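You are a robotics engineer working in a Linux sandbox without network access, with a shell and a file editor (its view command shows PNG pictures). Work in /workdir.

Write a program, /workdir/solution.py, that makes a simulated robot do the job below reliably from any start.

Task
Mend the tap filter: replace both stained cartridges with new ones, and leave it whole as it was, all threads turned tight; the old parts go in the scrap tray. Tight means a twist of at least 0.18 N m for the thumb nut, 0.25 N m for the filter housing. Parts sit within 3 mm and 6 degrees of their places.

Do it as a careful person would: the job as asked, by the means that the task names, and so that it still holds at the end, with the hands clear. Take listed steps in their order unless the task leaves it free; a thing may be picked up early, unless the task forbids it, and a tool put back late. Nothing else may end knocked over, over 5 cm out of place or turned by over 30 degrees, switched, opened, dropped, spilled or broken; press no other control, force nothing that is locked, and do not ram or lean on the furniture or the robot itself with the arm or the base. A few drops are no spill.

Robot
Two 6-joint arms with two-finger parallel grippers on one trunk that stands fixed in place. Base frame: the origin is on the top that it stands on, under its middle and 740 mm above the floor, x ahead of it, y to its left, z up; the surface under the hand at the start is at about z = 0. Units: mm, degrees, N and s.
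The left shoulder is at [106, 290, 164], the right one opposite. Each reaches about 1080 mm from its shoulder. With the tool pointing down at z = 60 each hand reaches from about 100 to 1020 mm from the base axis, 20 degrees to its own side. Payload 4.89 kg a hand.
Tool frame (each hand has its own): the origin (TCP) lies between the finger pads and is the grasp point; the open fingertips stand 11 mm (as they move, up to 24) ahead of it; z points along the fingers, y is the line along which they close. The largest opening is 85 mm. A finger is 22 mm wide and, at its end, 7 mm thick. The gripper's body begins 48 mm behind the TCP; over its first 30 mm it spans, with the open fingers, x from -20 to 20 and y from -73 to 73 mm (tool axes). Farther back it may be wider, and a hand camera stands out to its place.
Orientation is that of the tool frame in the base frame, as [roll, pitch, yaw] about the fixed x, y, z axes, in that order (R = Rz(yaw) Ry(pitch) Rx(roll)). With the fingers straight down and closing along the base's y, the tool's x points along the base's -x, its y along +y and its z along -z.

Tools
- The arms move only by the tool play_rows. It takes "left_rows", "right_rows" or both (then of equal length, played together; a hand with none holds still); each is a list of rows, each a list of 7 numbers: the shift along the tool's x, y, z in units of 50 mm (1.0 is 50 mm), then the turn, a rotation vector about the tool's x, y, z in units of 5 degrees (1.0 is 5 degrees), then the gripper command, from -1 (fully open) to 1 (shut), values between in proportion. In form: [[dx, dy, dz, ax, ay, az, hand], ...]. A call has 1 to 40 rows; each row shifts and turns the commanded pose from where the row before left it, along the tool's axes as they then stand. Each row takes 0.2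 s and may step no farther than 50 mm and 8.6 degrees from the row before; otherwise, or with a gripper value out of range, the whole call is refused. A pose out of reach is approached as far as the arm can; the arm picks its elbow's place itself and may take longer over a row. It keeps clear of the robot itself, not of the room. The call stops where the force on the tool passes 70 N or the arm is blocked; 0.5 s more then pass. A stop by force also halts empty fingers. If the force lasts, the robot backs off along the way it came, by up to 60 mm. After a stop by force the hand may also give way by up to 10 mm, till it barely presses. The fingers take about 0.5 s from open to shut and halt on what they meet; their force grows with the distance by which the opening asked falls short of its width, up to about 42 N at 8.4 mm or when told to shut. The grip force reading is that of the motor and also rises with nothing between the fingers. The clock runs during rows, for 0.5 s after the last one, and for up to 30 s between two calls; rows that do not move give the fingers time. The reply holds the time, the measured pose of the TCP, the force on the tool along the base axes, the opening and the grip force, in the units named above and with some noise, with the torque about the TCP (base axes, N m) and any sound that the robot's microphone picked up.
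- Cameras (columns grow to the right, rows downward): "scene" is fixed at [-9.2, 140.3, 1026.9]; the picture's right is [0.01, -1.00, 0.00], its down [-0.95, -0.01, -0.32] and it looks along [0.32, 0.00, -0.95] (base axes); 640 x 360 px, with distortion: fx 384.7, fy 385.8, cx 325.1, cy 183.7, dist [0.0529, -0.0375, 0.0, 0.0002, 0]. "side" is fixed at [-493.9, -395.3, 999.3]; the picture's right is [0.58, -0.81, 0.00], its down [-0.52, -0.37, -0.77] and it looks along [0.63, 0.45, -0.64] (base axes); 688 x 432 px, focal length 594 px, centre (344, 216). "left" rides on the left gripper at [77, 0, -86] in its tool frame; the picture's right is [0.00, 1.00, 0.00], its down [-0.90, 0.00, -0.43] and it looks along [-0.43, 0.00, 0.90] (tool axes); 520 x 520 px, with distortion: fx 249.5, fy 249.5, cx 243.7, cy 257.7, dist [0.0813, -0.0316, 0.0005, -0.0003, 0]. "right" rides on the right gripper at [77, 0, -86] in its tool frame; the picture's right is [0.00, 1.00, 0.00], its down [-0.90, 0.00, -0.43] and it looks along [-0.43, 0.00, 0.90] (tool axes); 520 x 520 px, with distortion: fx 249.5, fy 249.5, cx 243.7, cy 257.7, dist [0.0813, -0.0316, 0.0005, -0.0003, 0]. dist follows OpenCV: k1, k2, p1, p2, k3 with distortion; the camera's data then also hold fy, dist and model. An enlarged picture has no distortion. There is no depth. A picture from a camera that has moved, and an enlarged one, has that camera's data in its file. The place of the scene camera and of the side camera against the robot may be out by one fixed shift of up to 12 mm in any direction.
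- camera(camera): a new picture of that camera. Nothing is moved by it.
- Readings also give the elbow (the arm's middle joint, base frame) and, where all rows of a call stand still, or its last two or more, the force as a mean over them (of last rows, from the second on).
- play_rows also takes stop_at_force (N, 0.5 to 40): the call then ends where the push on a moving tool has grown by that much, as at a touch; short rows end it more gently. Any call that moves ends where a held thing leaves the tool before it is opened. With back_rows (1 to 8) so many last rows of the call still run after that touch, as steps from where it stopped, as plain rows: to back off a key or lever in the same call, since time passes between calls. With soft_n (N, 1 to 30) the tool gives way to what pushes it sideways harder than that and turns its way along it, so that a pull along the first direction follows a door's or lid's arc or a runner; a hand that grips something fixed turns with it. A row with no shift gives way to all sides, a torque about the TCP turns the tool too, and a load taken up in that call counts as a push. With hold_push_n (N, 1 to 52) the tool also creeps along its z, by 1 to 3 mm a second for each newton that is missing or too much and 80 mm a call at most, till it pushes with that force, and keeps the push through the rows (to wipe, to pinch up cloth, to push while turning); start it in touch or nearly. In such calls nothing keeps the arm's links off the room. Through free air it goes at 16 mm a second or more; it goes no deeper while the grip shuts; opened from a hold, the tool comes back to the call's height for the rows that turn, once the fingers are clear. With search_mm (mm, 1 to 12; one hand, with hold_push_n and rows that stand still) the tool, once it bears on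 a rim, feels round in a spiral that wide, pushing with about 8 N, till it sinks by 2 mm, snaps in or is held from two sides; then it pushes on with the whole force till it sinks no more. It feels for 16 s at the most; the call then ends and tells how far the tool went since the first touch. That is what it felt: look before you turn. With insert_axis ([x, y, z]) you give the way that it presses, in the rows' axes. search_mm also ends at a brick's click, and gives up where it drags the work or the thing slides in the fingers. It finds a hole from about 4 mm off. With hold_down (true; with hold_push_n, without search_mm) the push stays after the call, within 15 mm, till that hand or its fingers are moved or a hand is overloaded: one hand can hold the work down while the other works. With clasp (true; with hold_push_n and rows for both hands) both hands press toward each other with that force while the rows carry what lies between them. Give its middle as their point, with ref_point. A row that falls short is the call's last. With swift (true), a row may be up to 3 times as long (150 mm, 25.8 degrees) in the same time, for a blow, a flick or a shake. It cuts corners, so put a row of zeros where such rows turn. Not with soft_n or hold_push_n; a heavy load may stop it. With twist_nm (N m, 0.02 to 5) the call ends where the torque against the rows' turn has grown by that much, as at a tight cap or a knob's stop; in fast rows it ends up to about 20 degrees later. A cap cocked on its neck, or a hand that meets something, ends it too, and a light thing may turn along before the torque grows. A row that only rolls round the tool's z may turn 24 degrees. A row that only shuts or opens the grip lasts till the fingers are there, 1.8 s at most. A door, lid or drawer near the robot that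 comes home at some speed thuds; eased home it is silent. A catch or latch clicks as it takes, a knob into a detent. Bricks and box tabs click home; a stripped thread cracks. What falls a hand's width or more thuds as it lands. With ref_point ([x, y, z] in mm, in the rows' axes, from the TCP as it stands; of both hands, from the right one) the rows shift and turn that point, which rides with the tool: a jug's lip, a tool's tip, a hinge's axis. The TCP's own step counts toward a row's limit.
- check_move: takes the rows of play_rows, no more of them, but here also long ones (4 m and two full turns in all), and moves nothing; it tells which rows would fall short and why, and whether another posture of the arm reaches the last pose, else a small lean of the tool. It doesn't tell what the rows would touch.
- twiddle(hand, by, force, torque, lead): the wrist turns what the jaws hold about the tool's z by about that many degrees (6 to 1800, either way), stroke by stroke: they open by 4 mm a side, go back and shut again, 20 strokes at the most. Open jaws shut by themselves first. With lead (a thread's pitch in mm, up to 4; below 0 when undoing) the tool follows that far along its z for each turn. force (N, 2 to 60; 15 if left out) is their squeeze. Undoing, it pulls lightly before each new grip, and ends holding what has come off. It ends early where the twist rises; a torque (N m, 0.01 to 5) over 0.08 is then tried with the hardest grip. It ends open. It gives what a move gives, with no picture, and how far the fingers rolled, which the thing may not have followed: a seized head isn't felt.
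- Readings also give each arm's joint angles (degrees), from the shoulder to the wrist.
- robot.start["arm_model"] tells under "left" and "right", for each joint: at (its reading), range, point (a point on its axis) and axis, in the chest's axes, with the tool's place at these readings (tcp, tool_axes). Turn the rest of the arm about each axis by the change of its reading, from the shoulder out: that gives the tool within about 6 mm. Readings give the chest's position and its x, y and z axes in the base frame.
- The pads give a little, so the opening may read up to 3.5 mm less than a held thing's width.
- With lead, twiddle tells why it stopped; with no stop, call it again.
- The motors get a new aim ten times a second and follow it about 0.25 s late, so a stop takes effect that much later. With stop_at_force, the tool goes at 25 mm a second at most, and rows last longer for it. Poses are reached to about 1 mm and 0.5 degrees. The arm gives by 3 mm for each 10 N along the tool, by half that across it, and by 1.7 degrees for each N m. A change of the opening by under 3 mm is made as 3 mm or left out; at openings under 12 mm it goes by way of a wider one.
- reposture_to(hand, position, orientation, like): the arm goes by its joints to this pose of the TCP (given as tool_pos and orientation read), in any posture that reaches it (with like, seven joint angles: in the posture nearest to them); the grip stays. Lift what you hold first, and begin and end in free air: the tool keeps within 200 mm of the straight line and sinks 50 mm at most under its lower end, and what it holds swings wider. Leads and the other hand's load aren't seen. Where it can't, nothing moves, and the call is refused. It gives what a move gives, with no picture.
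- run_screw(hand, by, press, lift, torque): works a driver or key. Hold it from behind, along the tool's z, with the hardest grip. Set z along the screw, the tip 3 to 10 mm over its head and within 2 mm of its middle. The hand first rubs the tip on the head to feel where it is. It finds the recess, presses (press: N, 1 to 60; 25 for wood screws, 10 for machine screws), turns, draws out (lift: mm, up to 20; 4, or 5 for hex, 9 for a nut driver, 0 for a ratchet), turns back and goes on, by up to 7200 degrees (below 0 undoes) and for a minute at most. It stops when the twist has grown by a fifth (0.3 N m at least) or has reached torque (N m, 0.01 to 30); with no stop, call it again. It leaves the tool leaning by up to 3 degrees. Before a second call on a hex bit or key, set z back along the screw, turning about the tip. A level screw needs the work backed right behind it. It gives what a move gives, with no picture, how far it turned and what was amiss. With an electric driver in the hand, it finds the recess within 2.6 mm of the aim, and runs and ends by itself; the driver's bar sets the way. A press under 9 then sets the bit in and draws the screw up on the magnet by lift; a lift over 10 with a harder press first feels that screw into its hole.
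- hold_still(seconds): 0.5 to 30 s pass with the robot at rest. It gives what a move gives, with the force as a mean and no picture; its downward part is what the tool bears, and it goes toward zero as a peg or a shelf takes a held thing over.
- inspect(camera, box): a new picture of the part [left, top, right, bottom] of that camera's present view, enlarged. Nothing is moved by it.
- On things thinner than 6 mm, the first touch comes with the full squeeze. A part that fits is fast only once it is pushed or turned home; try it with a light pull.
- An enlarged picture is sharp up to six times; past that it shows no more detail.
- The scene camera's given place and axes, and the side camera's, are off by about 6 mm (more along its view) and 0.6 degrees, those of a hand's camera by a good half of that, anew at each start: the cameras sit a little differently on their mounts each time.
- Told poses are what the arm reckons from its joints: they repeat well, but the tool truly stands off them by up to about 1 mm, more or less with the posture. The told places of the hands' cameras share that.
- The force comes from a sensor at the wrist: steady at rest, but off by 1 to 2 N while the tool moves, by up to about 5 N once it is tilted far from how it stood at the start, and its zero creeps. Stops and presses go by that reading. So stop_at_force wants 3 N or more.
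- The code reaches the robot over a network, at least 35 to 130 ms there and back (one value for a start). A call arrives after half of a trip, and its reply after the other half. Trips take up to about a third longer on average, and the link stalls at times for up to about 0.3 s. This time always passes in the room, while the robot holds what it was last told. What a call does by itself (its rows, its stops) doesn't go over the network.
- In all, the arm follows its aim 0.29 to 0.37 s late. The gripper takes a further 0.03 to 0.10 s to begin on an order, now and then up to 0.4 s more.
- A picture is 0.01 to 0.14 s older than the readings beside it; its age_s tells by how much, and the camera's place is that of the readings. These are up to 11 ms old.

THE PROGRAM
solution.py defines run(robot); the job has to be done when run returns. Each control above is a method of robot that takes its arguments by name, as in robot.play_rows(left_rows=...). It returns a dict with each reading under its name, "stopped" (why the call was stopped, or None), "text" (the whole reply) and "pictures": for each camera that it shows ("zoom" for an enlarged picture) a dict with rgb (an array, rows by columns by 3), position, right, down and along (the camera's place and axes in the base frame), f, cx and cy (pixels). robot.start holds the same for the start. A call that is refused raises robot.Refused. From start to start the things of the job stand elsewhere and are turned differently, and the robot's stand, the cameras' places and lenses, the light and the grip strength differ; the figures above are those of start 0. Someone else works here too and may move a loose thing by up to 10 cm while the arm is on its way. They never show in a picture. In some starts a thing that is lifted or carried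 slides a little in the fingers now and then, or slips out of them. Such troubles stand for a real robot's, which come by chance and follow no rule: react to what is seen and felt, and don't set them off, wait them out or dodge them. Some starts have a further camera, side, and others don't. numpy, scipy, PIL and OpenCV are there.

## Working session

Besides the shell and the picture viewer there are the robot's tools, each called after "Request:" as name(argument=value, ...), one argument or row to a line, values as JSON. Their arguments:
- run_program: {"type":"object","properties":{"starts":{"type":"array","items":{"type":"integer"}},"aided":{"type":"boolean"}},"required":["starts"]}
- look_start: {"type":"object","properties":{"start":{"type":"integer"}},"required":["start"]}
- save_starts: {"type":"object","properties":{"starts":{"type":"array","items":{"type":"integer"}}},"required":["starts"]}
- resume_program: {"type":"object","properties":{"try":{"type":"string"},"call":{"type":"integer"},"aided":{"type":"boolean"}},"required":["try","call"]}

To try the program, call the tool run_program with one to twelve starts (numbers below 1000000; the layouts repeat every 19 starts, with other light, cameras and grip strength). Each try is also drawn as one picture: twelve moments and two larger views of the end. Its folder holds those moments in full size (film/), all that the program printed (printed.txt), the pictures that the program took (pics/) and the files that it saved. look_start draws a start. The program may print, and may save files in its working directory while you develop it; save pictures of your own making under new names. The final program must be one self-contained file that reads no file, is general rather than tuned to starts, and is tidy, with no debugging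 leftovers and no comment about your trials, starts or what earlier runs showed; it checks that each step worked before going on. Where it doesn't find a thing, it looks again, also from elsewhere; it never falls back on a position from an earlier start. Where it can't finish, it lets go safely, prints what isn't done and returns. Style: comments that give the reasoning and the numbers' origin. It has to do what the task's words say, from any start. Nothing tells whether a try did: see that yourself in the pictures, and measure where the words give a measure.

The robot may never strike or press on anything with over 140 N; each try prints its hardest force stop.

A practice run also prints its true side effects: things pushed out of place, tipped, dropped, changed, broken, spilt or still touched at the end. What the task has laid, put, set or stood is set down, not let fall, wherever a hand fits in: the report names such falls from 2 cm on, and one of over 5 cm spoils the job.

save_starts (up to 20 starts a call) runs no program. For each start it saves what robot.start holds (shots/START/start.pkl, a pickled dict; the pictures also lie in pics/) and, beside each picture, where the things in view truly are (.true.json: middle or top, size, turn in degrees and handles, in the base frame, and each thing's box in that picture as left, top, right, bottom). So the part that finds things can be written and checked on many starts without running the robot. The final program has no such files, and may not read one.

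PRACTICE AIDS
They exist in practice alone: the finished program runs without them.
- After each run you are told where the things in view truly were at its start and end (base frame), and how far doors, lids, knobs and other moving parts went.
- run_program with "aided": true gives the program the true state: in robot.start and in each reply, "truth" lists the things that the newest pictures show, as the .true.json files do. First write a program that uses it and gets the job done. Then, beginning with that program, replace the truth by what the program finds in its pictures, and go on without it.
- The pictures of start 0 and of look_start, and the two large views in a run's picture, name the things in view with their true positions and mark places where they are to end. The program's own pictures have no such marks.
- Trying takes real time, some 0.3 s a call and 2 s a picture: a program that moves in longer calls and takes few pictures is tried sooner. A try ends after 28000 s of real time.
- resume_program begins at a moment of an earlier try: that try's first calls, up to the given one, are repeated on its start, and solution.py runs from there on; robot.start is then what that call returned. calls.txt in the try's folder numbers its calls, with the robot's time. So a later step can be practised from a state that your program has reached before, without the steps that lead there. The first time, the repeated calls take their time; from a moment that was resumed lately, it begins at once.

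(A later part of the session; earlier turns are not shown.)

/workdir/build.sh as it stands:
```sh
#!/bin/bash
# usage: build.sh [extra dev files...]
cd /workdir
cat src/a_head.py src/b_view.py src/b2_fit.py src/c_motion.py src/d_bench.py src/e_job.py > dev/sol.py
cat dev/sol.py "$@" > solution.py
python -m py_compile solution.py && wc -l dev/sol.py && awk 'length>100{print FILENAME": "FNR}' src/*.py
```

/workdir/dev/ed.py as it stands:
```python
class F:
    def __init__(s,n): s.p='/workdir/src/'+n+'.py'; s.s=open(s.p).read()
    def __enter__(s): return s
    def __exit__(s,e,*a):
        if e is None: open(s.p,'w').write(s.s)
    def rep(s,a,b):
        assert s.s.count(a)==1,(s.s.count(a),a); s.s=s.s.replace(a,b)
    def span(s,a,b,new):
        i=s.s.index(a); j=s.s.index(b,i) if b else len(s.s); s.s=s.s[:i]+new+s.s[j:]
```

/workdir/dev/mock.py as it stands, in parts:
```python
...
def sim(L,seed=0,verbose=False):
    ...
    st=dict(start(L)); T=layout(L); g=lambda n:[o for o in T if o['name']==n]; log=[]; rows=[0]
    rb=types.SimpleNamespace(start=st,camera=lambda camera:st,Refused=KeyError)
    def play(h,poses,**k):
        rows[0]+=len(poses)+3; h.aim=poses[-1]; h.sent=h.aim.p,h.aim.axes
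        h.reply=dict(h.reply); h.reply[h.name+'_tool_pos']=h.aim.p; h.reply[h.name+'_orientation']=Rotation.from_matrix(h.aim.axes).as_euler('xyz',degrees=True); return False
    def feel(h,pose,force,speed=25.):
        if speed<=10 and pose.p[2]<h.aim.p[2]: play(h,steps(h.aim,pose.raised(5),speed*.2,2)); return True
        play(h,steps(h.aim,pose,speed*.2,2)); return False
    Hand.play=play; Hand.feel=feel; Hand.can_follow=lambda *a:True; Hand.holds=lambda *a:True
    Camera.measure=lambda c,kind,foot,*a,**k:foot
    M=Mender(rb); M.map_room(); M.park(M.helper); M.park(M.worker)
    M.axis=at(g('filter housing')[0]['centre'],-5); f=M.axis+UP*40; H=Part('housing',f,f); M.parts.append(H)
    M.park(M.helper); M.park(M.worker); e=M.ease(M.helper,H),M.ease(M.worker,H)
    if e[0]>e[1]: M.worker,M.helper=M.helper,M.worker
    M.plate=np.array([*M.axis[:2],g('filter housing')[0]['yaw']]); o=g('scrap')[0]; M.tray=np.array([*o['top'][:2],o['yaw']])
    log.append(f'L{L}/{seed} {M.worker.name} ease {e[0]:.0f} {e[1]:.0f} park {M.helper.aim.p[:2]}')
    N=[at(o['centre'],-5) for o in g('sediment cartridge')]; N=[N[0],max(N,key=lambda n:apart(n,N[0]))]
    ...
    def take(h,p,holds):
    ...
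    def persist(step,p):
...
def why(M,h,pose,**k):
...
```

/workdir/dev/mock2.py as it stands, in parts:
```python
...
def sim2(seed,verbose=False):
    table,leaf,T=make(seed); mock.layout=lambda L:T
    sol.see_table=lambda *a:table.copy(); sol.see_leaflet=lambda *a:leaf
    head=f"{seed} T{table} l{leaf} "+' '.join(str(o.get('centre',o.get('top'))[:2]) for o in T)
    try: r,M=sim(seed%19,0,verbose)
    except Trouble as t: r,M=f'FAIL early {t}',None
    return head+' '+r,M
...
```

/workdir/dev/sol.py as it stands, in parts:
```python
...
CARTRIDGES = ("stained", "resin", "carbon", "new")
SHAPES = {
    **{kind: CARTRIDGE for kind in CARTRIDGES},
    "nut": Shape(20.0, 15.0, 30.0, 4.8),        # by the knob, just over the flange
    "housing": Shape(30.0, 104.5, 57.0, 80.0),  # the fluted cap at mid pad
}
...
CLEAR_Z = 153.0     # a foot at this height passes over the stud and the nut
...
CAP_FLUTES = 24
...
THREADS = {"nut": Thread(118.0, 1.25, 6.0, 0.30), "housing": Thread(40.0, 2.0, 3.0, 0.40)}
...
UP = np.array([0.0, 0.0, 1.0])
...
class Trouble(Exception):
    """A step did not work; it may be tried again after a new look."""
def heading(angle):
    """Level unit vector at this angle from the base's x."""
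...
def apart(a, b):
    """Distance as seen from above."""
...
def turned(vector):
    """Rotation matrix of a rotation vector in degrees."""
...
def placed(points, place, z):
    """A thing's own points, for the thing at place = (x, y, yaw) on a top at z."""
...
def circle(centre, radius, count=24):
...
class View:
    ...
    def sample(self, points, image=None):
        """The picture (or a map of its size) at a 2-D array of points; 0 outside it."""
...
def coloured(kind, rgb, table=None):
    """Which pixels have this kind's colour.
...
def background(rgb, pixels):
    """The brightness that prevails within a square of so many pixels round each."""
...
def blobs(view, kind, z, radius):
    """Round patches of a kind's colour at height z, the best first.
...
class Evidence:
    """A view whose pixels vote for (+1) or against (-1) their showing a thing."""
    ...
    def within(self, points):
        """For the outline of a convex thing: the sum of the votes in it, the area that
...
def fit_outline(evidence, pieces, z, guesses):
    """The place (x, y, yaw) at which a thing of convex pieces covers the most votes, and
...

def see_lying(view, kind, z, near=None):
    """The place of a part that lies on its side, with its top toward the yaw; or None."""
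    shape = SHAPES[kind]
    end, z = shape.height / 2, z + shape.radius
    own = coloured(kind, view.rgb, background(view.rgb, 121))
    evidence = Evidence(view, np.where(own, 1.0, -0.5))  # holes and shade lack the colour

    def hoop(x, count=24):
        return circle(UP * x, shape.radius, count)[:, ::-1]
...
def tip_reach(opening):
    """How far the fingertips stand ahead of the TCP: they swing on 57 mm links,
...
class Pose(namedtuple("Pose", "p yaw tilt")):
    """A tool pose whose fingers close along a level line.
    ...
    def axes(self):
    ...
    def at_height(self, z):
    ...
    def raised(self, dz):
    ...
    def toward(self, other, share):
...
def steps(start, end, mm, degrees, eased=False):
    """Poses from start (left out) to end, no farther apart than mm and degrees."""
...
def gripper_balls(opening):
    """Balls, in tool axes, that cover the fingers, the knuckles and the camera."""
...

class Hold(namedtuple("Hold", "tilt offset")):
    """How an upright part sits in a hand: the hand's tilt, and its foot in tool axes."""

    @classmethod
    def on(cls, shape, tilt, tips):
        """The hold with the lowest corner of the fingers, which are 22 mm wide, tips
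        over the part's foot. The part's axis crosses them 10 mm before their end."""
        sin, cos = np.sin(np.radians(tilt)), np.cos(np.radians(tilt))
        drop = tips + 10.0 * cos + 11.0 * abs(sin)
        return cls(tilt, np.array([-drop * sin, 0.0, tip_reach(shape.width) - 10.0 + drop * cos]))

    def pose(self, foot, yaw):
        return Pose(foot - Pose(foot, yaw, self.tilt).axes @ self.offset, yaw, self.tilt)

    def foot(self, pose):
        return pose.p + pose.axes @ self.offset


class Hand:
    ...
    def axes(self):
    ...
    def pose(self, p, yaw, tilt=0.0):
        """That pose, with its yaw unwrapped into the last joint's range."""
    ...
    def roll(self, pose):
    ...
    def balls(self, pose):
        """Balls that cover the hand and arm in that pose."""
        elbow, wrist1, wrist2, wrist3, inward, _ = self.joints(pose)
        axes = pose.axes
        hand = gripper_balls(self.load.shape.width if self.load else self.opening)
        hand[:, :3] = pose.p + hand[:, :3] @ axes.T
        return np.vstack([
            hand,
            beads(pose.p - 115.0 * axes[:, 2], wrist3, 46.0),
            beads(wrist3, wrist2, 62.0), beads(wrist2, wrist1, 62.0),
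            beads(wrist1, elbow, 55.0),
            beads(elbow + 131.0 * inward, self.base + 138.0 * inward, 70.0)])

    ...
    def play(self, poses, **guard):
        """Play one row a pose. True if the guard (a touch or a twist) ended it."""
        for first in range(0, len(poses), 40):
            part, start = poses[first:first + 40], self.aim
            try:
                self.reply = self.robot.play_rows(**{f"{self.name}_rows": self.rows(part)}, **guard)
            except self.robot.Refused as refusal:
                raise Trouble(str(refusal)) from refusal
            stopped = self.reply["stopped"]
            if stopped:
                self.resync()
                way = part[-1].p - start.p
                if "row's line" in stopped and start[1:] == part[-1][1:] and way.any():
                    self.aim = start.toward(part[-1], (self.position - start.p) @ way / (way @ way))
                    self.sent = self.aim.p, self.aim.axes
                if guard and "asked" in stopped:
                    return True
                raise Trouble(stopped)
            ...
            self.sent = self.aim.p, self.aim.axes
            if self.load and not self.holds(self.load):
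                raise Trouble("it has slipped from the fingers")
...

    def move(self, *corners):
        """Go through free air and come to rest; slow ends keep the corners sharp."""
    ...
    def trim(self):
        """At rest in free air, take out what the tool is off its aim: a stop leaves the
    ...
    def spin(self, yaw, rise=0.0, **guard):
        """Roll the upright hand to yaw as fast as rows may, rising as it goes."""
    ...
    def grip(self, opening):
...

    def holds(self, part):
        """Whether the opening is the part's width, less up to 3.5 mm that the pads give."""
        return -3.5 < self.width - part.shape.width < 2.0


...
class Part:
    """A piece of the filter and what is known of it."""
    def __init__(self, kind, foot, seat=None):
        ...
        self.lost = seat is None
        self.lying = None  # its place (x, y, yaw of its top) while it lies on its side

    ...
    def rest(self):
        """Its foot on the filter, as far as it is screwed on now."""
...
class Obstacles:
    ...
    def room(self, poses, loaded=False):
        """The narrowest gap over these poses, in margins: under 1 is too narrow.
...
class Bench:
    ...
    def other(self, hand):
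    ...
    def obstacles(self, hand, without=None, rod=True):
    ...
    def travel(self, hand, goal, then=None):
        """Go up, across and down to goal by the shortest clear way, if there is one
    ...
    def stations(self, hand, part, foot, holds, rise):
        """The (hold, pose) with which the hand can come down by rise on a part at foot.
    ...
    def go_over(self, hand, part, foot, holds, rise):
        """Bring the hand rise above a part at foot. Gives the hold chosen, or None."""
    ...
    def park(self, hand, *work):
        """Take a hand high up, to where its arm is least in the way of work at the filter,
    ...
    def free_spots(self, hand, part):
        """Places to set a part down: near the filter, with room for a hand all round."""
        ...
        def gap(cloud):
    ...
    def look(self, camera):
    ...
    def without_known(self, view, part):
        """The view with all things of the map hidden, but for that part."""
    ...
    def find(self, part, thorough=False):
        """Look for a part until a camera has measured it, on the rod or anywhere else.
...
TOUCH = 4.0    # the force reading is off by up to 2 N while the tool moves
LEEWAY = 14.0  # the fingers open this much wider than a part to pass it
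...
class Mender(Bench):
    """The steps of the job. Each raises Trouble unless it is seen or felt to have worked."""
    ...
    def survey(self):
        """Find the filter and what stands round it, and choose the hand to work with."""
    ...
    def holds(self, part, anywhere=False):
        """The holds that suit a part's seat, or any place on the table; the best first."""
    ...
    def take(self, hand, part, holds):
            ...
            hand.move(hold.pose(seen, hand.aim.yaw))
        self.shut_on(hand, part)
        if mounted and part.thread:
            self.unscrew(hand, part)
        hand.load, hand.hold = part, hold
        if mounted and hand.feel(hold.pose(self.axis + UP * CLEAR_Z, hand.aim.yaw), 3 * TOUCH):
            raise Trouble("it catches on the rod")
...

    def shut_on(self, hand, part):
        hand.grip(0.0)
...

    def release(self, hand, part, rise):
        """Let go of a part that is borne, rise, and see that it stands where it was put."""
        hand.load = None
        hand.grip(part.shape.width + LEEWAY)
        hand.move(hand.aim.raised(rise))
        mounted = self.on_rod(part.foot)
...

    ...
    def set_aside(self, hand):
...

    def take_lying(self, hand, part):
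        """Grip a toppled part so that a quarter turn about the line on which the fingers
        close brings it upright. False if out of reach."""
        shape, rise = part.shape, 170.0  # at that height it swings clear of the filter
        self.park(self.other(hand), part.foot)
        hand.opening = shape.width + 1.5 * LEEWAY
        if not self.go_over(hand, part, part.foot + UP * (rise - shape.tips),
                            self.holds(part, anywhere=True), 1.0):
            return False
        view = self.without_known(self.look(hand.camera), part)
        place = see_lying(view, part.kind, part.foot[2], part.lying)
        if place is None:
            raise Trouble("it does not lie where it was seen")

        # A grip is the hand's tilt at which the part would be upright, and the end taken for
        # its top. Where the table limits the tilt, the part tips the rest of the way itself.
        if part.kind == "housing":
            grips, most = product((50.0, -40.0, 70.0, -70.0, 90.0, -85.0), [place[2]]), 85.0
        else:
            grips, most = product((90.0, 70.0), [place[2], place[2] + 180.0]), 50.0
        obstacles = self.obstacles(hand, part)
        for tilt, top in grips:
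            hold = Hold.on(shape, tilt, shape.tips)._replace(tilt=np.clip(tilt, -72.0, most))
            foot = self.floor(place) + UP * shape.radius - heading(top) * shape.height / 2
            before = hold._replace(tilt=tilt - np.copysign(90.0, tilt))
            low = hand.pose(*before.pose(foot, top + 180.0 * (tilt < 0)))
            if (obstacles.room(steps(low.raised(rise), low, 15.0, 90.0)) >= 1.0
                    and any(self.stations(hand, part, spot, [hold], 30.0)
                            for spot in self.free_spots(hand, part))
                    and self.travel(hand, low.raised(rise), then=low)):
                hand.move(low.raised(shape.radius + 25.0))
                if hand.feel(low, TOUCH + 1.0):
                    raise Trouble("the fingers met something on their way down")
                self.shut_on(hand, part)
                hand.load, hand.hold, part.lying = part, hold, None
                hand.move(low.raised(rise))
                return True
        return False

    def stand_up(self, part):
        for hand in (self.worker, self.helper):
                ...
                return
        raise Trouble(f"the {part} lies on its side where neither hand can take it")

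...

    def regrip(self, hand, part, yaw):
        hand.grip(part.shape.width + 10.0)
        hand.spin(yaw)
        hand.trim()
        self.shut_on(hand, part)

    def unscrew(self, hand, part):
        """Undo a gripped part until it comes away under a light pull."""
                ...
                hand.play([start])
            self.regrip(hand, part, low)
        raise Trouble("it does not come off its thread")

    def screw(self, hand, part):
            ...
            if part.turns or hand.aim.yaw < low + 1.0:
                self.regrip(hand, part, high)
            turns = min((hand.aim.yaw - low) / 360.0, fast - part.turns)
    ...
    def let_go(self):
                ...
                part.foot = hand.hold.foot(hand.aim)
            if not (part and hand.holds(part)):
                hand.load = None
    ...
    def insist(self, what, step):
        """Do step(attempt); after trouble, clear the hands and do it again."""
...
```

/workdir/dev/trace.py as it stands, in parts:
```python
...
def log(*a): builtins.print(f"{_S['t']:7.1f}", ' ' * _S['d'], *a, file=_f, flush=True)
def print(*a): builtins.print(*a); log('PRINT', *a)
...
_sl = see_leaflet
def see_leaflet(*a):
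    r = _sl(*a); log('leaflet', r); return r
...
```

```bash
cd /workdir/dev; cat > t40.py <<'EOF'
from mock2 import *
for s in eval(sys.argv[1]):
    r,M=sim2(s,True); print(r)
    h=M.worker if M.worker.load else M.helper
    print(h.name,h.load,h.hold.tilt,h.aim,'other',M.other(h).aim.p, 'room here',M.obstacles(h,h.load).room([h.aim],True),M.obstacles(h,h.load).room([h.aim.raised(90)],True)); why(M,h,h.aim,without=h.load); why(M,h,h.aim.raised(90),without=h.load)
    for spot in M.free_spots(h,h.load):
        print(spot[:2],len(M.stations(h,h.load,spot,[h.hold],30)),end='; ')
    print()
EOF
OMP_NUM_THREADS=1 python t40.py "[60,63]"
```

```text
60 T[ 215. -156.   20.] l[330.  53.  34.] [ 184. -188.] [ 371. -275.] [ 315. -461.] [260. -51.] L3/0 left ease 27 25 park [ 510. -160.] roll245 [left housing [ 184. -188.] 0.0] roll245 [left nut [ 184. -188.] 0.0] [left resin [ 184. -188.] 0.0] FAIL there is no free place for it take the stained cartridges out
left resin cartridge 0.0 Pose(p=array([ 184., -188.,  174.]), yaw=np.float64(180.0), tilt=np.float64(0.0)) other [ 510. -160.  400.] room here 1.9814776282717994 3.038619699839878
left [ 184. -188.  174.] 180 ['things 23 [ 184. -163.  156.    5.]', 'robot 23 [ 100. -188.  274.   30.]']
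left [ 184. -188.  264.] 180 ['robot 21 [ 100. -188.  364.   30.]']
[ 394. -506.] 0; [ 316. -555.] 0; [ 450. -486.] 0; [ 376. -576.] 0; [ 282. -610.] 0; [ 510. -475.] 0; [ 442. -552.] 0; [ 569. -432.] 0; [117. 149.] 32; [ 609. -365.] 0; [ 232. -649.] 0; [ 343. -630.] 0; [ 502. -541.] 0; [ 179. -678.] 0; [ 293. -669.] 0; [ 406. -629.] 0; 
63 T[333. 244. -21.] l[461. 160. -33.] [295. 258.] [152. 110.] [371. 113.] [454. 268.] L6/0 right ease 25 28 park [580. 420.] [right housing [295. 258.] 0.0] FAIL there is no free place for it open the filter
right housing 0.0 Pose(p=array([295., 258., 248.]), yaw=np.float64(195.06682420666507), tilt=np.float64(0.0)) other [580. 420. 400.] room here 1.9999385783313037 3.2520774904589196
right [295. 258. 248.] 195 ['robot 24 [214. 236. 348.  30.]']
right [295. 258. 338.] 195 ['robot 22 [214. 236. 438.  30.]']
[231. -81.] 0; [ 276. -130.] 0; [251. 649.] 0; [ 172. -123.] 0; [312. 669.] 0; [ 329. -161.] 0; [ 221. -163.] 0; [199. 680.] 0; [382. 685.] 0; [ 274. -193.] 0; [263. 709.] 0; [ 381. -191.] 30; [462. 698.] 0; [324. 729.] 0; [133. 705.] 0; [565. 659.] 0; 
```

```bash
cd /workdir/dev; cat > t40.py <<'EOF'
from mock2 import *
for s,spot in ((60,(117,149,-5)),(63,(381,-191,-5))):
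    r,M=sim2(s,True)
    h=M.worker if M.worker.load else M.helper
    hold,low=M.stations(h,h.load,np.array(spot,float),[h.hold],30)[0]; goal=low.raised(30); print(goal, M.walls)
    ob=M.obstacles(h,h.load)
    for up in (0,90,220):
        a,b=h.aim.raised(up),goal.at_height(h.aim.p[2]+up)
        P=steps(a,b,40,40); R=[ob.room([p],True) for p in P]; print(up,[round(x,1) for x in map(float,R)]); why(M,h,P[np.argmin(R)],without=h.load)
EOF
OMP_NUM_THREADS=1 python t40.py
```

```text
Pose(p=array([117., 149.,  51.]), yaw=np.float64(180.0), tilt=0.0) [(array([-0.,  1.,  0.]), np.float64(611.0431493952431)), (array([ 0., -1.,  0.]), np.float64(1048.956850604757))]
0 [2.0, 7.7, 7.8, 7.8, 7.8, 7.8, 5.0, 0.7, -3.5]
left [117. 149. 174.] 180 ['wall0 -37 [-100.  594.  517.   55.]']
90 [5.5, 7.4, 7.8, 7.8, 7.8, 6.2, 2.5, -1.3, -4.7]
left [117. 149. 264.] 180 ['wall0 -50 [-108.  604.  508.   55.]']
220 [5.7, 7.6, 7.8, 7.8, 7.8, 6.1, 2.8, -0.3, -3.2]
left [117. 149. 394.] 180 ['wall0 -33 [-97. 591. 520.  55.]']
Pose(p=array([ 381., -191.,  125.]), yaw=np.float64(195.06682420666507), tilt=0.0) [(array([ 1., -0.,  0.]), np.float64(654.372629112529)), (array([0., 1., 0.]), np.float64(1176.3257901442487)), (array([-0., -1.,  0.]), np.float64(483.6742098557514))]
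0 [2.0, 5.8, 6.3, 6.8, 7.4, 7.8, 6.4, 4.2, 2.4, 1.0, 0.0, -0.3]
right [ 381. -191.  248.] 195 ['wall2 -4 [ -50. -444.  574.   55.]']
90 [5.4, 5.8, 6.3, 6.8, 7.4, 7.7, 5.3, 3.2, 1.5, 0.2, -0.6, -0.9]
right [ 381. -191.  338.] 195 ['wall2 -9 [ -58. -446.  571.   55.]']
220 [5.4, 5.8, 6.3, 6.8, 7.4, 7.8, 6.9, 4.7, 3.0, 1.6, 0.8, 0.4]
right [ 381. -191.  468.] 195 ['wall2 5 [ -36. -440.  578.   55.]']
```

```bash
cd /workdir/dev; cat > /tmp/e5.py <<'EOF'
from ed import F
with F('d_bench') as f:
    f.rep("""        # A shoulder sweeps 210 mm round its base, and the cameras look ahead of the robot.
""","""        # A shoulder sweeps 210 mm round its base, the cameras look ahead of the robot, and
        # an arm is nearly straight at 800 mm.
""")
    f.rep("""                 gap(np.array([self.worker.base, self.helper.base])) - 260.0, spots[:, 0] - 60.0]
""","""                 gap(np.array([self.worker.base, self.helper.base])) - 260.0, spots[:, 0] - 60.0,
                 800.0 - gap(self.worker.base[None])]
""")
    f.rep("for _ in range(16):\n            best = spots","for _ in range(40):\n            best = spots")
EOF
PYTHONPATH=. python /tmp/e5.py; cd ..; ./build.sh dev/trace.py; cd dev; time OMP_NUM_THREADS=1 timeout 570 python mock2.py "[60,63]+list(range(81,180))"
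```

```text
1665 dev/sol.py
60 T[ 215. -156.   20.] l[330.  53.  34.] [ 184. -188.] [ 371. -275.] [ 315. -461.] [260. -51.] L3/0 left ease 27 25 park [ 510. -160.] roll245 roll245 [right stained [360. 449.] False] FAIL neither hand can bring it to the tray take the stained cartridges out
63 T[333. 244. -21.] l[461. 160. -33.] [295. 258.] [152. 110.] [371. 113.] [454. 268.] L6/0 right ease 25 28 park [580. 420.] FAIL there is no way to the filter stack the cartridges
139 T[301. 127. -24.] l[465. 139.  -6.] [271. 159.] [ 293. -152.] [  95. -130.] [361.  91.] L6/0 right ease 26 31 park [194. 922.] FAIL there is no way to the filter stack the cartridges
173 T[250. 130. -16.] l[459. 196. -23.] [212. 141.] [ 131. -150.] [  -7. -126.] [103. 180.] L2/0 right ease 26 31 park [510. 160.] FAIL there is no way to the filter stack the cartridges
101 done
real	7m27.606s
user	14m41.079s
sys	0m0.669s
```

```bash
cd /workdir/dev; cat > t40.py <<'EOF'
from mock2 import *
for s in eval(sys.argv[1]):
    r,M=sim2(s,True); print(r[r.find('park'):])
    h=M.worker if M.worker.load else M.helper
    if not h.load: continue
    p=h.load; rise=M.z+CLEAR_Z-p.rest[2]; S=M.stations(h,p,p.rest,[h.hold],rise); print(h.aim,len(S),[round(l.yaw) for _,l in S])
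    if not S: continue
    goal=S[0][1].raised(rise)
    ob=M.obstacles(h,h.load)
    for up in (0,90,220):
        a,b=h.aim.at_height(goal.p[2]+up),goal.raised(up)
        P=[a]+steps(a,b,40,40); R=[ob.room([p],True) for p in P]; print(up,[round(x,1) for x in map(float,R)]); why(M,h,P[np.argmin(R)],without=h.load)
EOF
OMP_NUM_THREADS=1 python t40.py "[60,63,139,173]"
```

```text
park [ 510. -160.] roll245 [left housing [ 184. -188.] 0.0] roll245 [left nut [ 184. -188.] 0.0] [left resin [ 184. -188.] 0.0] [left stained [ 184. -188.] 0.0] [right stained [360. 449.] False] FAIL neither hand can bring it to the tray take the stained cartridges out
park [580. 420.] [right housing [295. 258.] 0.0] [right nut [295. 258.] 0.0] [right resin [295. 258.] 0.0] [right stained [295. 258.] 0.0] [right carbon [295. 258.] 0.0] [right stained [295. 258.] 30.0] [right new [454. 268.] 30.0] FAIL there is no way to the filter stack the cartridges
Pose(p=array([452., 274.,  23.]), yaw=np.float64(285.06682420666505), tilt=30.0) 20 [255, 245, 235, 225, 265, 215, 205, 195, 185, 175, 165, 155, 145, 115, 105, 135, 95, 125, 85, 275]
0 [-inf, -inf, -inf, -inf, 2.0]
right [452. 274. 176.] 285 []
90 [-inf, -inf, -inf, -inf, -inf]
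right [452. 274. 266.] 285 ['robot -10 [421. 391. 476.  62.]']
220 [-inf, -inf, -inf, -inf, -inf]
right [452. 274. 396.] 285 ['robot -51 [421. 391. 606.  62.]']
park [194. 922.] [right housing [271. 159.] 0.0] [right nut [271. 159.] 0.0] [right resin [271. 159.] 0.0] [right stained [271. 159.] 0.0] [right carbon [271. 159.] 0.0] [right stained [271. 159.] 30.0] [right new [361.  91.] 30.0] [right carbon [392. 185.] 0.0] [right new [  95. -130.] 0.0] FAIL there is no way to the filter stack the cartridges
Pose(p=array([  95., -130.,   21.]), yaw=np.float64(235.06682420666507), tilt=0.0) 32 [235, 245, 225, 255, 215, 265, 205, 275, 195, 285, 185, 295, 175, 305, 165, 315, 155, 325, 145, 335, 135, 345, 125, 355, 115, 365, 105, 375, 95, 385, 85, 395]
0 [-3.2, 1.2, 4.9, 7.8, 7.8, 7.8, 7.8, 7.8, 2.0, 2.0]
right [  95. -130.  174.] 235 ['wall2 -33 [ -67. -594.  530.   55.]']
90 [-4.8, -1.0, 2.7, 5.8, 7.8, 7.8, 7.8, 7.8, 7.8, 7.8]
right [  95. -130.  264.] 235 ['wall2 -50 [ -76. -608.  520.   55.]']
220 [-3.4, -0.3, 3.0, 5.8, 7.8, 7.8, 7.8, 7.8, 7.8, 7.8]
right [  95. -130.  394.] 235 ['wall2 -36 [ -68. -596.  529.   55.]']
park [510. 160.] [right housing [212. 141.] 0.0] [right nut [212. 141.] 0.0] [right resin [212. 141.] 0.0] [right stained [212. 141.] 0.0] [right carbon [212. 141.] 0.0] [right stained [212. 141.] 30.0] [right new [103. 180.] 30.0] [right carbon [ 439. -153.] 0.0] [right new [  -7. -126.] 0.0] FAIL there is no way to the filter stack the cartridges
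Pose(p=array([  -7., -126.,   21.]), yaw=np.float64(325.06682420666505), tilt=0.0) 32 [325, 335, 315, 345, 305, 355, 295, 365, 285, 375, 275, 385, 265, 395, 255, 245, 235, 225, 215, 205, 195, 185, 175, 165, 155, 145, 135, 125, 115, 105, 95, 85]
0 [-2.3, 0.9, 3.1, 4.5, 6.1, 6.8, 7.7, 7.8, 2.0, 2.0]
right [  -7. -126.  174.] 325 ['wall2 -30 [-122. -585.  537.   70.]']
90 [-3.8, -1.0, 2.0, 5.0, 7.6, 7.8, 7.8, 7.8, 7.8, 7.7]
right [  -7. -126.  264.] 325 ['wall2 -48 [-126. -603.  527.   70.]']
220 [-2.8, -0.3, 2.3, 5.1, 7.8, 7.8, 7.8, 7.8, 7.8, 7.8]
right [  -7. -126.  394.] 325 ['wall2 -36 [-123. -590.  534.   70.]']
```

```bash
cd /workdir/dev; cat > /tmp/e6.py <<'EOF'
from ed import F
with F('d_bench') as f:
    f.rep("""                middle = a.toward(b, 0.5)
                across = [a, middle._replace(p=middle.p + bend * aside), b] if bend else [a, b]
""","""                middle = a.toward(b, 0.5).at_height(top + max(up, 0))
                middle = middle._replace(p=middle.p + bend * aside)
                across = [a, middle, b] if bend or up < 0 else [a, b]
""")
    f.rep("""        First come those with an earlier hold, with more room and with less to turn.
""","""        First come those from which it can lift the part over the rod, with an earlier
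        hold, with more room and with less to turn.
""")
    f.rep("""                    options.append((cost, hold, low))
""","""                    cost += 3.0 * (obstacles.room([low.raised(self.z + CLEAR_Z - foot[2])]) < 1.0)
                    options.append((cost, hold, low))
""")
EOF
PYTHONPATH=. python /tmp/e6.py; cd ..; ./build.sh dev/trace.py; cd dev; time OMP_NUM_THREADS=1 timeout 570 python mock2.py "[60,63,139,173]+list(range(181,270))"
```

```text
1668 dev/sol.py
60 T[ 215. -156.   20.] l[330.  53.  34.] [ 184. -188.] [ 371. -275.] [ 315. -461.] [260. -51.] L3/0 left ease 27 25 park [ 510. -160.] roll245 roll245 FAIL there is no room to turn the hand tighten the nut
93 done
real	4m34.660s
user	8m57.658s
sys	0m0.627s
```

```bash
cd /workdir/dev; sed -i 's/try: r,M=sim(seed%19,0,verbose)/try: r,M=sim(seed%19,seed*(seed>=300),verbose)/' mock2.py; time OMP_NUM_THREADS=1 timeout 575 python mock2.py "range(300,440)"
```

```text
410 T[245. 172. 308.] l[461. 100. 304.] [222. 204.] [ 25. 190.] [251. 101.] [181.  47.] L11/410 right ease 25 26 park [466. 311.] [left stained [264.  98.] 30.0] [left stained [ 274. -210.] False] FAIL neither hand can bring it to the tray take the stained cartridges out
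436 T[287. 121. -25.] l[444. -46.  -7.] [243. 123.] [  92. -149.] [330.  92.] [ 60. 131.] L18/436 right ease 27 32 park [453. 332.] [left stained [ 288. -232.] 0.0] FAIL neither hand can bring it to the tray take the stained cartridges out
140 done
real	6m51.224s
user	13m31.415s
sys	0m0.651s
```

```bash
cd /workdir/dev; time OMP_NUM_THREADS=1 timeout 575 python mock.py "range(0,9)" "range(19)" | cut -c1-300
```

```text
real	9m35.020s
user	0m0.504s
sys	0m0.084s
```

```bash
cd /workdir/dev; pkill -f mock.py; (OMP_NUM_THREADS=1 python -u mock.py "range(0,7)" "range(19)" > mock_out.txt 2>&1; echo finished >> mock_out.txt) & sleep 560; cut -c1-300 /workdir/dev/mock_out.txt
```

```text
finished
```

```bash
cd /workdir/dev; cat x_topple.py; grep -n "holds(part)\|holds(self.load)\|shut_on\|\.lying\|Hold(\|Hold\.on\|shape.width" ../src/*.py | cut -c1-150 | grep -v "self.holds(part)" | wc -l; cp -r ../src ../src_before_flip
```

```text
def _mend(self):
    housing = self.insist("survey", lambda again: self.survey())
    spares = []
    for _ in range(2):
        spares.append(Part("new", self.axis)); self.find(spares[-1]); self.parts.append(spares[-1])
    self.persist(self.remove, housing)
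    hand = self.worker
    for part in (housing, spares[0]):
        sh = part.shape
        if not self.take(hand, part, [Hold.on(sh, 50.0, sh.tips)]):
            print('cannot take', part); continue
        hand.move(hand.aim.raised(120))
        h = hand.hold._replace(tilt=-40.0)
        ax = Pose(np.zeros(3), 0.0, -40.0).axes
        hl = Hold(-40.0, h.offset + ax.T @ np.array([sh.height / 2, 0, -sh.radius]))
        for spot in self.free_spots(hand, part):
            if self.go_over(hand, part, spot, [hl], 140.0):
                low = hl.pose(spot, hand.aim.yaw); hand.move(low.raised(10)); hand.feel(low.raised(-5), 4, 6.)
                hand.load = None; hand.grip(85.0); hand.move(hand.aim.raised(120)); break
        print('laid', part, spot, hand.aim.yaw)
        self.park(hand); self.park(self.helper)
        def chk(p):
            if self.take(hand, p, self.holds(p, anywhere=True)): self.set_aside(hand)
        self.persist(chk, part)
        print('now', part, part.foot)
Mender.mend = _mend
30
```

```bash
cd /workdir/dev; cat ed.py; cat > /tmp/e7.py <<'EOF'
from ed import F
with F('b_view') as f:
    f.span('def see_lying(view', 'def see_leaflet(', '''# The convex pieces that have a part's colour, as hoops (height, radius). The housing is
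# blue for about 15 mm at either end, and clear between.
PIECES = {**{kind: [((0.0, 21.0), (17.0, 21.0))] for kind in CARTRIDGES},
          "nut": [((0.0, 20.0), (4.0, 20.0), (15.0, 15.0))],
          "housing": [((0.0, 30.0), (15.0, 30.0)), ((89.5, 30.0), (104.5, 30.0))]}
NUT_LEANS = 114.0, 180.0  # lying on the rims of its flange and knob, and on its head


def toppled(kind, lean, hoops, count=24):
    """Points on hoops of a part that lies at the origin and leans so far toward x."""
    sin, cos = np.sin(np.radians(lean)), np.cos(np.radians(lean))
    lowest = min(z * cos - radius * sin for z, radius in chain(*PIECES[kind]))
    points = np.vstack([circle(UP * z, radius, count) for z, radius in hoops])
    return points @ turned([0.0, lean, 0.0]).T - [SHAPES[kind].height / 2 * sin, 0.0, lowest]


def see_lying(view, kind, z, near=None):
    """A toppled part's x, y, the yaw toward which its top leans, and how far; or None."""
    shape = SHAPES[kind]
    own = coloured(kind, view.rgb, background(view.rgb, 121))
    evidence = Evidence(view, np.where(own, 1.0, -0.5))  # holes and shade lack the colour

    def fits(points):  # a larger outline gains on a larger thing, but loses on the part
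        won, _, area = evidence.within(points)
        return won > 0.3 * area + max(evidence.within(1.6 * points - 0.6 * points.mean(0))[0], 0.0)

    def fluting(place, height):
        points = placed(toppled(kind, 90.0, [(height, shape.radius)], 240), place, z)
        sight = view.position - points.mean(0)
        facing = (points - points.mean(0)) @ sight / np.linalg.norm(sight) > shape.radius / 2
        tone = np.log(view.sample(points[None])[0, :, 2] + 0.2)
        return abs(np.fft.fft(facing * (tone - np.roll(tone, 5)))[CAP_FLUTES])

    def attempt(patch, lean):
        pieces = [toppled(kind, lean, hoops) for hoops in PIECES[kind]]
        guesses = [(*(patch - pieces[-1][:, 0].mean() * heading(yaw))[:2], yaw)
                   for yaw in range(0, 360, 20)]
        place, (won, _, _) = fit_outline([evidence], pieces, z, guesses)
        return won * all(fits(placed(piece, place, z)) for piece in pieces), lean, place

    for patch in blobs(view, kind, z + shape.radius, 0.7 * shape.radius)[:4]:
        if near is not None and apart(patch, near) > shape.height + 15.0:
            continue
        leans = NUT_LEANS if kind == "nut" else [90.0]
        won, lean, place = max(attempt(patch, lean) for lean in leans)
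        if won > 0.0:
            if kind == "housing" and fluting(place, 7.0) > fluting(place, shape.height - 7.0):
                place[2] += 180.0  # only its cap is fluted
            return np.r_[place, lean]
    return None


''')
with F('c_motion') as f:
    f.rep('''class Hold(namedtuple("Hold", "tilt offset")):
    """How an upright part sits in a hand: the hand's tilt, and its foot in tool axes."""''',
'''class Hold(namedtuple("Hold", "tilt offset width")):
    """How an upright part sits in a hand: the hand's tilt, the part's foot in tool axes,
    and its width between the fingers."""''')
    f.rep('''        return cls(tilt, np.array([-drop * sin, 0.0, tip_reach(shape.width) - 10.0 + drop * cos]))
''','''        offset = np.array([-drop * sin, 0.0, tip_reach(shape.width) - 10.0 + drop * cos])
        return cls(tilt, offset, shape.width)

    def leaning(self, tilt, radius):
        """This hold with the hand at another tilt: the rim's lowest point is then the foot."""
        sag = radius * abs(np.sin(np.radians(self.tilt - tilt)))
        return self._replace(tilt=tilt, offset=self.offset - sag * Pose(UP, 0.0, tilt).axes[2])
''')
    f.rep("gripper_balls(self.load.shape.width if self.load","gripper_balls(self.hold.width if self.load")
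    f.rep("if self.load and not self.holds(self.load):","if self.load and not self.holding():")
    f.rep('''    def holds(self, part):
        """Whether the opening is the part's width, less up to 3.5 mm that the pads give."""
        return -3.5 < self.width - part.shape.width < 2.0
''','''    def shut(self, hold):
        self.hold = hold
        self.grip(0.0)
        if not self.holding():
            raise Trouble(f"the fingers shut to {self.width:.1f} mm, which is not its width")

    def holding(self):
        """Whether the opening is the hold's width, less up to 3.5 mm that the pads give."""
        return -3.5 < self.width - self.hold.width < 2.0
''')
with F('d_bench') as f:
    f.rep("self.lying = None  # its place (x, y, yaw of its top) while it lies on its side","self.lying = None  # while it is toppled, what see_lying gave")
with F('e_job') as f:
    f.rep('''        self.shut_on(hand, part)
        if mounted and part.thread:
            self.unscrew(hand, part)
        hand.load, hand.hold = part, hold
''','''        hand.shut(hold)
        if mounted and part.thread:
            self.unscrew(hand, part)
        hand.load = part
''')
    f.span("    def shut_on(self","    def release(self","")
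    f.rep("        hand.grip(part.shape.width + LEEWAY)\n        hand.move(hand.aim.raised(rise))","        hand.grip(hand.hold.width + LEEWAY)\n        hand.move(hand.aim.raised(rise))")
    f.span("    def take_lying(self","    def stand_up(self",'''    def take_lying(self, hand, part):
        """Grip a toppled part so that a turn about the line on which the fingers close
        brings it upright, or an upturned nut onto its side. False if out of reach."""
        shape, rise = part.shape, 170.0  # at that height it swings clear of the filter
        self.park(self.other(hand), part.foot)
        hand.opening = 2 * shape.radius + 1.3 * LEEWAY
        if not self.go_over(hand, part, part.foot + UP * (rise - shape.tips),
                            self.holds(part, anywhere=True), 1.0):
            return False
        view = self.without_known(self.look(hand.camera), part)
        seen = see_lying(view, part.kind, part.foot[2], part.lying)
        if seen is None:
            raise Trouble("it does not lie where it was seen")

        # A grip is the hand's tilt at which the part would be upright, and the way that its
        # top is taken to point. Where the table limits the tilt, the part tips on by itself.
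        x, y, top, lean = seen
        tilts, tops, most = (90.0, 70.0), [top, top + 180.0], 50.0
        if part.kind == "housing":
            tilts, tops, most = (50.0, -40.0, 70.0, -70.0, 90.0, -85.0), [top], 85.0
        elif lean == NUT_LEANS[0]:  # by the knob, well off the flange
            tilts, tops, shape = (90.0, 100.0), [top], shape._replace(tips=8.0)
        elif lean == NUT_LEANS[1]:  # by the flange, from any side
            tilts, tops = [most + NUT_LEANS[0]], hand.aim.yaw + np.arange(0.0, 360.0, 30.0)
            shape = shape._replace(width=2 * shape.radius)
        obstacles = self.obstacles(hand, part)
        for tilt, top in product(tilts, tops):
            foot = placed(toppled(part.kind, lean, [(0.0, 0.0)])[0], (x, y, top), part.foot[2])
            upright = Hold.on(shape, tilt, shape.tips)
            before = upright._replace(tilt=tilt - np.copysign(lean, tilt))
            after = upright.leaning(np.clip(tilt, -72.0, most), shape.radius)
            low = hand.pose(*before.pose(foot, top + 180.0 * (tilt < 0)))
            if (obstacles.room(steps(low.raised(rise), low, 15.0, 90.0)) >= 1.0
                    and any(self.stations(hand, part, spot, [after], 30.0)
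                            for spot in self.free_spots(hand, part))
                    and self.travel(hand, low.raised(rise), then=low)):
                hand.move(low.raised(shape.radius + 25.0))
                if hand.feel(low, TOUCH + 1.0):
                    raise Trouble("the fingers met something on their way down")
                hand.shut(after)
                hand.load, part.lying = part, None
                hand.move(low.raised(rise))
                return True
        return False

''')
    f.rep("lies on its side where neither hand can take it","lies toppled where neither hand can take it")
    f.rep('''    def regrip(self, hand, part, yaw):
        hand.grip(part.shape.width + 10.0)
        hand.spin(yaw)
        hand.trim()
        self.shut_on(hand, part)

''','')
    f.rep("self.regrip(hand, part, low)","hand.regrip(low)")
    f.rep("self.regrip(hand, part, high)","hand.regrip(high)")
    f.rep("if not (part and hand.holds(part)):","if not (part and hand.holding()):")
with F('c_motion') as f:
    f.rep('''    def holding(self):
''','''    def regrip(self, yaw):
        """Let go, roll to yaw and take the same hold again."""
        self.grip(self.hold.width + 10.0)
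        self.spin(yaw)
        self.trim()
        self.shut(self.hold)

    def holding(self):
''')
EOF
PYTHONPATH=. python /tmp/e7.py; sed -i 's/Hand.holds=/Hand.holding=/' mock.py
cat > x_nut.py <<'EOF'


def _mend(self):
    housing = self.insist("survey", lambda again: self.survey())
    spares = []
    for _ in range(2):
        spares.append(Part("new", self.axis)); self.find(spares[-1]); self.parts.append(spares[-1])
    self.persist(self.remove, housing)
    seat = self.axis + UP * THREADS["nut"].foot
    part = Part("nut", seat, seat); self.parts.append(part)
    self.persist(self.remove, part)
    hand = self.worker; sh = part.shape
    def chk(p):
        if self.take(hand, p, self.holds(p, anywhere=True)): self.set_aside(hand)
    for rep in range(2):
        if not self.take(hand, part, [Hold.on(sh, 50.0, sh.tips)]):
            print('cannot take', part); return
        hand.move(hand.aim.raised(120))
        t = (-75.0, -60.0)[rep]
        ax = Pose(np.zeros(3), 0.0, t).axes
        hl = Hold(t, hand.hold.offset + ax.T @ np.array([0, 0, -(100.0, 75.0)[rep]]), 30.0)
        for spot in self.free_spots(hand, part):
            if self.go_over(hand, part, spot, [hl], 60.0):
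                low = hl.pose(spot, hand.aim.yaw); hand.move(low)
                hand.load = None; part.foot = spot; hand.grip(85.0); hand.move(hand.aim.raised(100)); break
        print('laid', part, spot, hand.aim.yaw)
        self.park(hand); self.park(self.helper)
        self.persist(chk, part)
        print('now', part, part.foot)
Mender.mend = _mend
EOF
cd ..; ./build.sh dev/x_nut.py dev/trace.py
```

```text
class F:
    def __init__(s,n): s.p='/workdir/src/'+n+'.py'; s.s=open(s.p).read()
    def __enter__(s): return s
    def __exit__(s,e,*a):
        if e is None: open(s.p,'w').write(s.s)
    def rep(s,a,b):
        assert s.s.count(a)==1,(s.s.count(a),a); s.s=s.s.replace(a,b)
    def span(s,a,b,new):
        i=s.s.index(a); j=s.s.index(b,i) if b else len(s.s); s.s=s.s[:i]+new+s.s[j:]
1700 dev/sol.py
```

Request:
run_program(
  starts=[1,9,14],
  aided=true,
)

```text
start 1: the program ran to its end; ended at 992 s after 853 calls; force stops 0; side effects: none; picture: runs/028_start1/film.png
truly, at the start (base frame, mm): bowl seal middle [314.0, 100.0, 37.0], turned -98.0 degrees; sediment cartridge middle [111.0, -89.0, 8.0], turned 46.0 degrees; carbon cartridge middle [314.0, 100.0, 75.0], turned -98.0 degrees; sediment cartridge middle [219.0, 170.0, 8.0], turned 42.0 degrees; resin cartridge middle [314.0, 100.0, 109.0], turned -98.0 degrees; filter housing middle [314.0, 100.0, 91.0], turned -98.0 degrees; stained cartridge middle [314.0, 100.0, 58.0], turned -98.0 degrees; stained cartridge middle [314.0, 100.0, 92.0], turned -98.0 degrees; scrap top [292.0, -127.0, 3.0], turned -95.0 degrees; leaflet middle [594.0, -5.0, 132.0], turned -108.0 degrees; scrap tray middle [292.0, -127.0, 13.0], turned -95.0 degrees
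truly, at the end (base frame, mm): bowl seal middle [314.0, 100.0, 37.0], turned -98.0 degrees; sediment cartridge middle [111.0, -89.0, 8.0], turned 46.0 degrees; carbon cartridge middle [314.0, 100.0, 75.0], turned -98.0 degrees; sediment cartridge middle [219.0, 170.0, 8.0], turned 42.0 degrees; resin cartridge middle [314.0, 100.0, 109.0], turned -98.0 degrees; thumb nut middle [403.0, 34.0, 15.0], turned 20.0 degrees; filter housing middle [432.0, 212.0, 51.0], turned 82.0 degrees; stained cartridge middle [314.0, 100.0, 58.0], turned -98.0 degrees; stained cartridge middle [314.0, 100.0, 92.0], turned -98.0 degrees; scrap top [292.0, -127.0, 3.0], turned -95.0 degrees; leaflet middle [594.0, -5.0, 132.0], turned -108.0 degrees; scrap tray middle [292.0, -127.0, 13.0], turned -95.0 degrees
laid nut [415.1  23.1  -0.5] 265.6817664127034
Trouble with the nut: it is not where it was last seen
Trouble with the nut: it is not where it was last seen
Trouble with the nut: it does not sit where it was put
Trouble with the nut: it is not where it was last seen
Trouble with the nut: the fingers shut to 14.8 mm, which is not its width
Trouble with the nut: the nut lies toppled where neither hand can take it
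Trouble with the nut: the nut lies toppled where neither hand can take it
Trouble with the nut: the nut lies toppled where neither hand can take it
Stopped: gave up on the nut.
Not done: open the filter; take the stained cartridges out; stack the cartridges; tighten the nut; tighten the housing; see the old cartridges lie in the tray.

start 9: the program ran to its end; ended at 1290 s after 1066 calls; force stops 0; side effects: none; picture: runs/028_start9/film.png
truly, at the start (base frame, mm): bowl seal middle [350.0, 158.0, 37.0], turned -90.0 degrees; sediment cartridge middle [176.0, -105.0, 7.0], turned 156.0 degrees; carbon cartridge middle [350.0, 158.0, 74.0], turned -90.0 degrees; sediment cartridge middle [216.0, 116.0, 7.0], turned -136.0 degrees; resin cartridge middle [350.0, 158.0, 108.0], turned -90.0 degrees; filter housing middle [350.0, 158.0, 91.0], turned -90.0 degrees; stained cartridge middle [350.0, 158.0, 57.0], turned -90.0 degrees; stained cartridge middle [350.0, 158.0, 91.0], turned -90.0 degrees; scrap top [396.0, -63.0, 3.0], turned 153.0 degrees; leaflet middle [671.0, 219.0, 131.0], turned -83.0 degrees; scrap tray middle [396.0, -63.0, 13.0], turned 153.0 degrees
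truly, at the end (base frame, mm): bowl seal middle [350.0, 158.0, 37.0], turned -90.0 degrees; sediment cartridge middle [176.0, -105.0, 7.0], turned 156.0 degrees; carbon cartridge middle [350.0, 158.0, 74.0], turned -90.0 degrees; sediment cartridge middle [216.0, 116.0, 7.0], turned -136.0 degrees; resin cartridge middle [350.0, 158.0, 108.0], turned -90.0 degrees; thumb nut middle [301.0, 288.0, 15.0], turned 90.0 degrees; filter housing middle [471.0, 81.0, 51.0], turned 85.0 degrees; stained cartridge middle [350.0, 158.0, 57.0], turned -90.0 degrees; stained cartridge middle [350.0, 158.0, 91.0], turned -90.0 degrees; scrap top [396.0, -63.0, 3.0], turned 153.0 degrees; leaflet middle [671.0, 219.0, 131.0], turned -83.0 degrees; scrap tray middle [396.0, -63.0, 13.0], turned 153.0 degrees
laid nut [310.  280.   -2.2] 346.42211236229593
Trouble with the nut: it is not where it was last seen
Trouble with the nut: it does not sit where it was put
Trouble with the nut: the nut lies toppled where neither hand can take it
Trouble with the nut: the nut lies toppled where neither hand can take it
Trouble with the nut: the nut lies toppled where neither hand can take it
Trouble with the nut: the nut lies toppled where neither hand can take it
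Trouble with the nut: the nut lies toppled where neither hand can take it
Trouble with the nut: the nut lies toppled where neither hand can take it
Stopped: gave up on the nut.
Not done: open the filter; take the stained cartridges out; stack the cartridges; tighten the nut; tighten the housing; see the old cartridges lie in the tray.

start 14: the program ran to its end; ended at 1127 s after 920 calls; force stops 0; side effects: none; picture: runs/028_start14/film.png
truly, at the start (base frame, mm): bowl seal middle [269.0, 92.0, 31.0], turned -78.0 degrees; sediment cartridge middle [127.0, -127.0, 2.0], turned 118.0 degrees; carbon cartridge middle [269.0, 92.0, 69.0], turned -78.0 degrees; sediment cartridge middle [161.0, 116.0, 2.0], turned -26.0 degrees; resin cartridge middle [269.0, 92.0, 103.0], turned -78.0 degrees; filter housing middle [269.0, 92.0, 86.0], turned -78.0 degrees; stained cartridge middle [269.0, 92.0, 52.0], turned -78.0 degrees; stained cartridge middle [269.0, 92.0, 86.0], turned -78.0 degrees; scrap top [319.0, -126.0, -3.0], turned 74.0 degrees; leaflet middle [542.0, 265.0, 126.0], turned -65.0 degrees; scrap tray middle [319.0, -126.0, 7.0], turned 74.0 degrees
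truly, at the end (base frame, mm): bowl seal middle [269.0, 92.0, 31.0], turned -78.0 degrees; sediment cartridge middle [127.0, -127.0, 2.0], turned 118.0 degrees; carbon cartridge middle [269.0, 92.0, 69.0], turned -78.0 degrees; sediment cartridge middle [161.0, 116.0, 2.0], turned -26.0 degrees; resin cartridge middle [269.0, 92.0, 103.0], turned -78.0 degrees; thumb nut middle [285.0, 219.0, 1.0], turned -50.0 degrees; filter housing middle [405.0, 39.0, 46.0], turned 97.0 degrees; stained cartridge middle [269.0, 92.0, 52.0], turned -78.0 degrees; stained cartridge middle [269.0, 92.0, 86.0], turned -78.0 degrees; scrap top [319.0, -126.0, -3.0], turned 74.0 degrees; leaflet middle [542.0, 265.0, 126.0], turned -65.0 degrees; scrap tray middle [319.0, -126.0, 7.0], turned 74.0 degrees
laid nut [286.  218.5  -6.8] 328.7664987882572
Trouble with the nut: it is not where it was last seen
Trouble with the nut: it does not sit where it was put
now nut [286.7 218.3  -6.8]
laid nut [286.  218.5  -6.8] 332.7644497829499
Trouble with the nut: it does not sit where it was put
Trouble with the nut: the fingers shut to 0.0 mm, which is not its width
Trouble with the nut: it does not sit where it was put
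now nut [285.5 218.6  -6.8]
Not done: open the filter; take the stained cartridges out; stack the cartridges; tighten the nut; tighten the housing; see the old cartridges lie in the tray.
```

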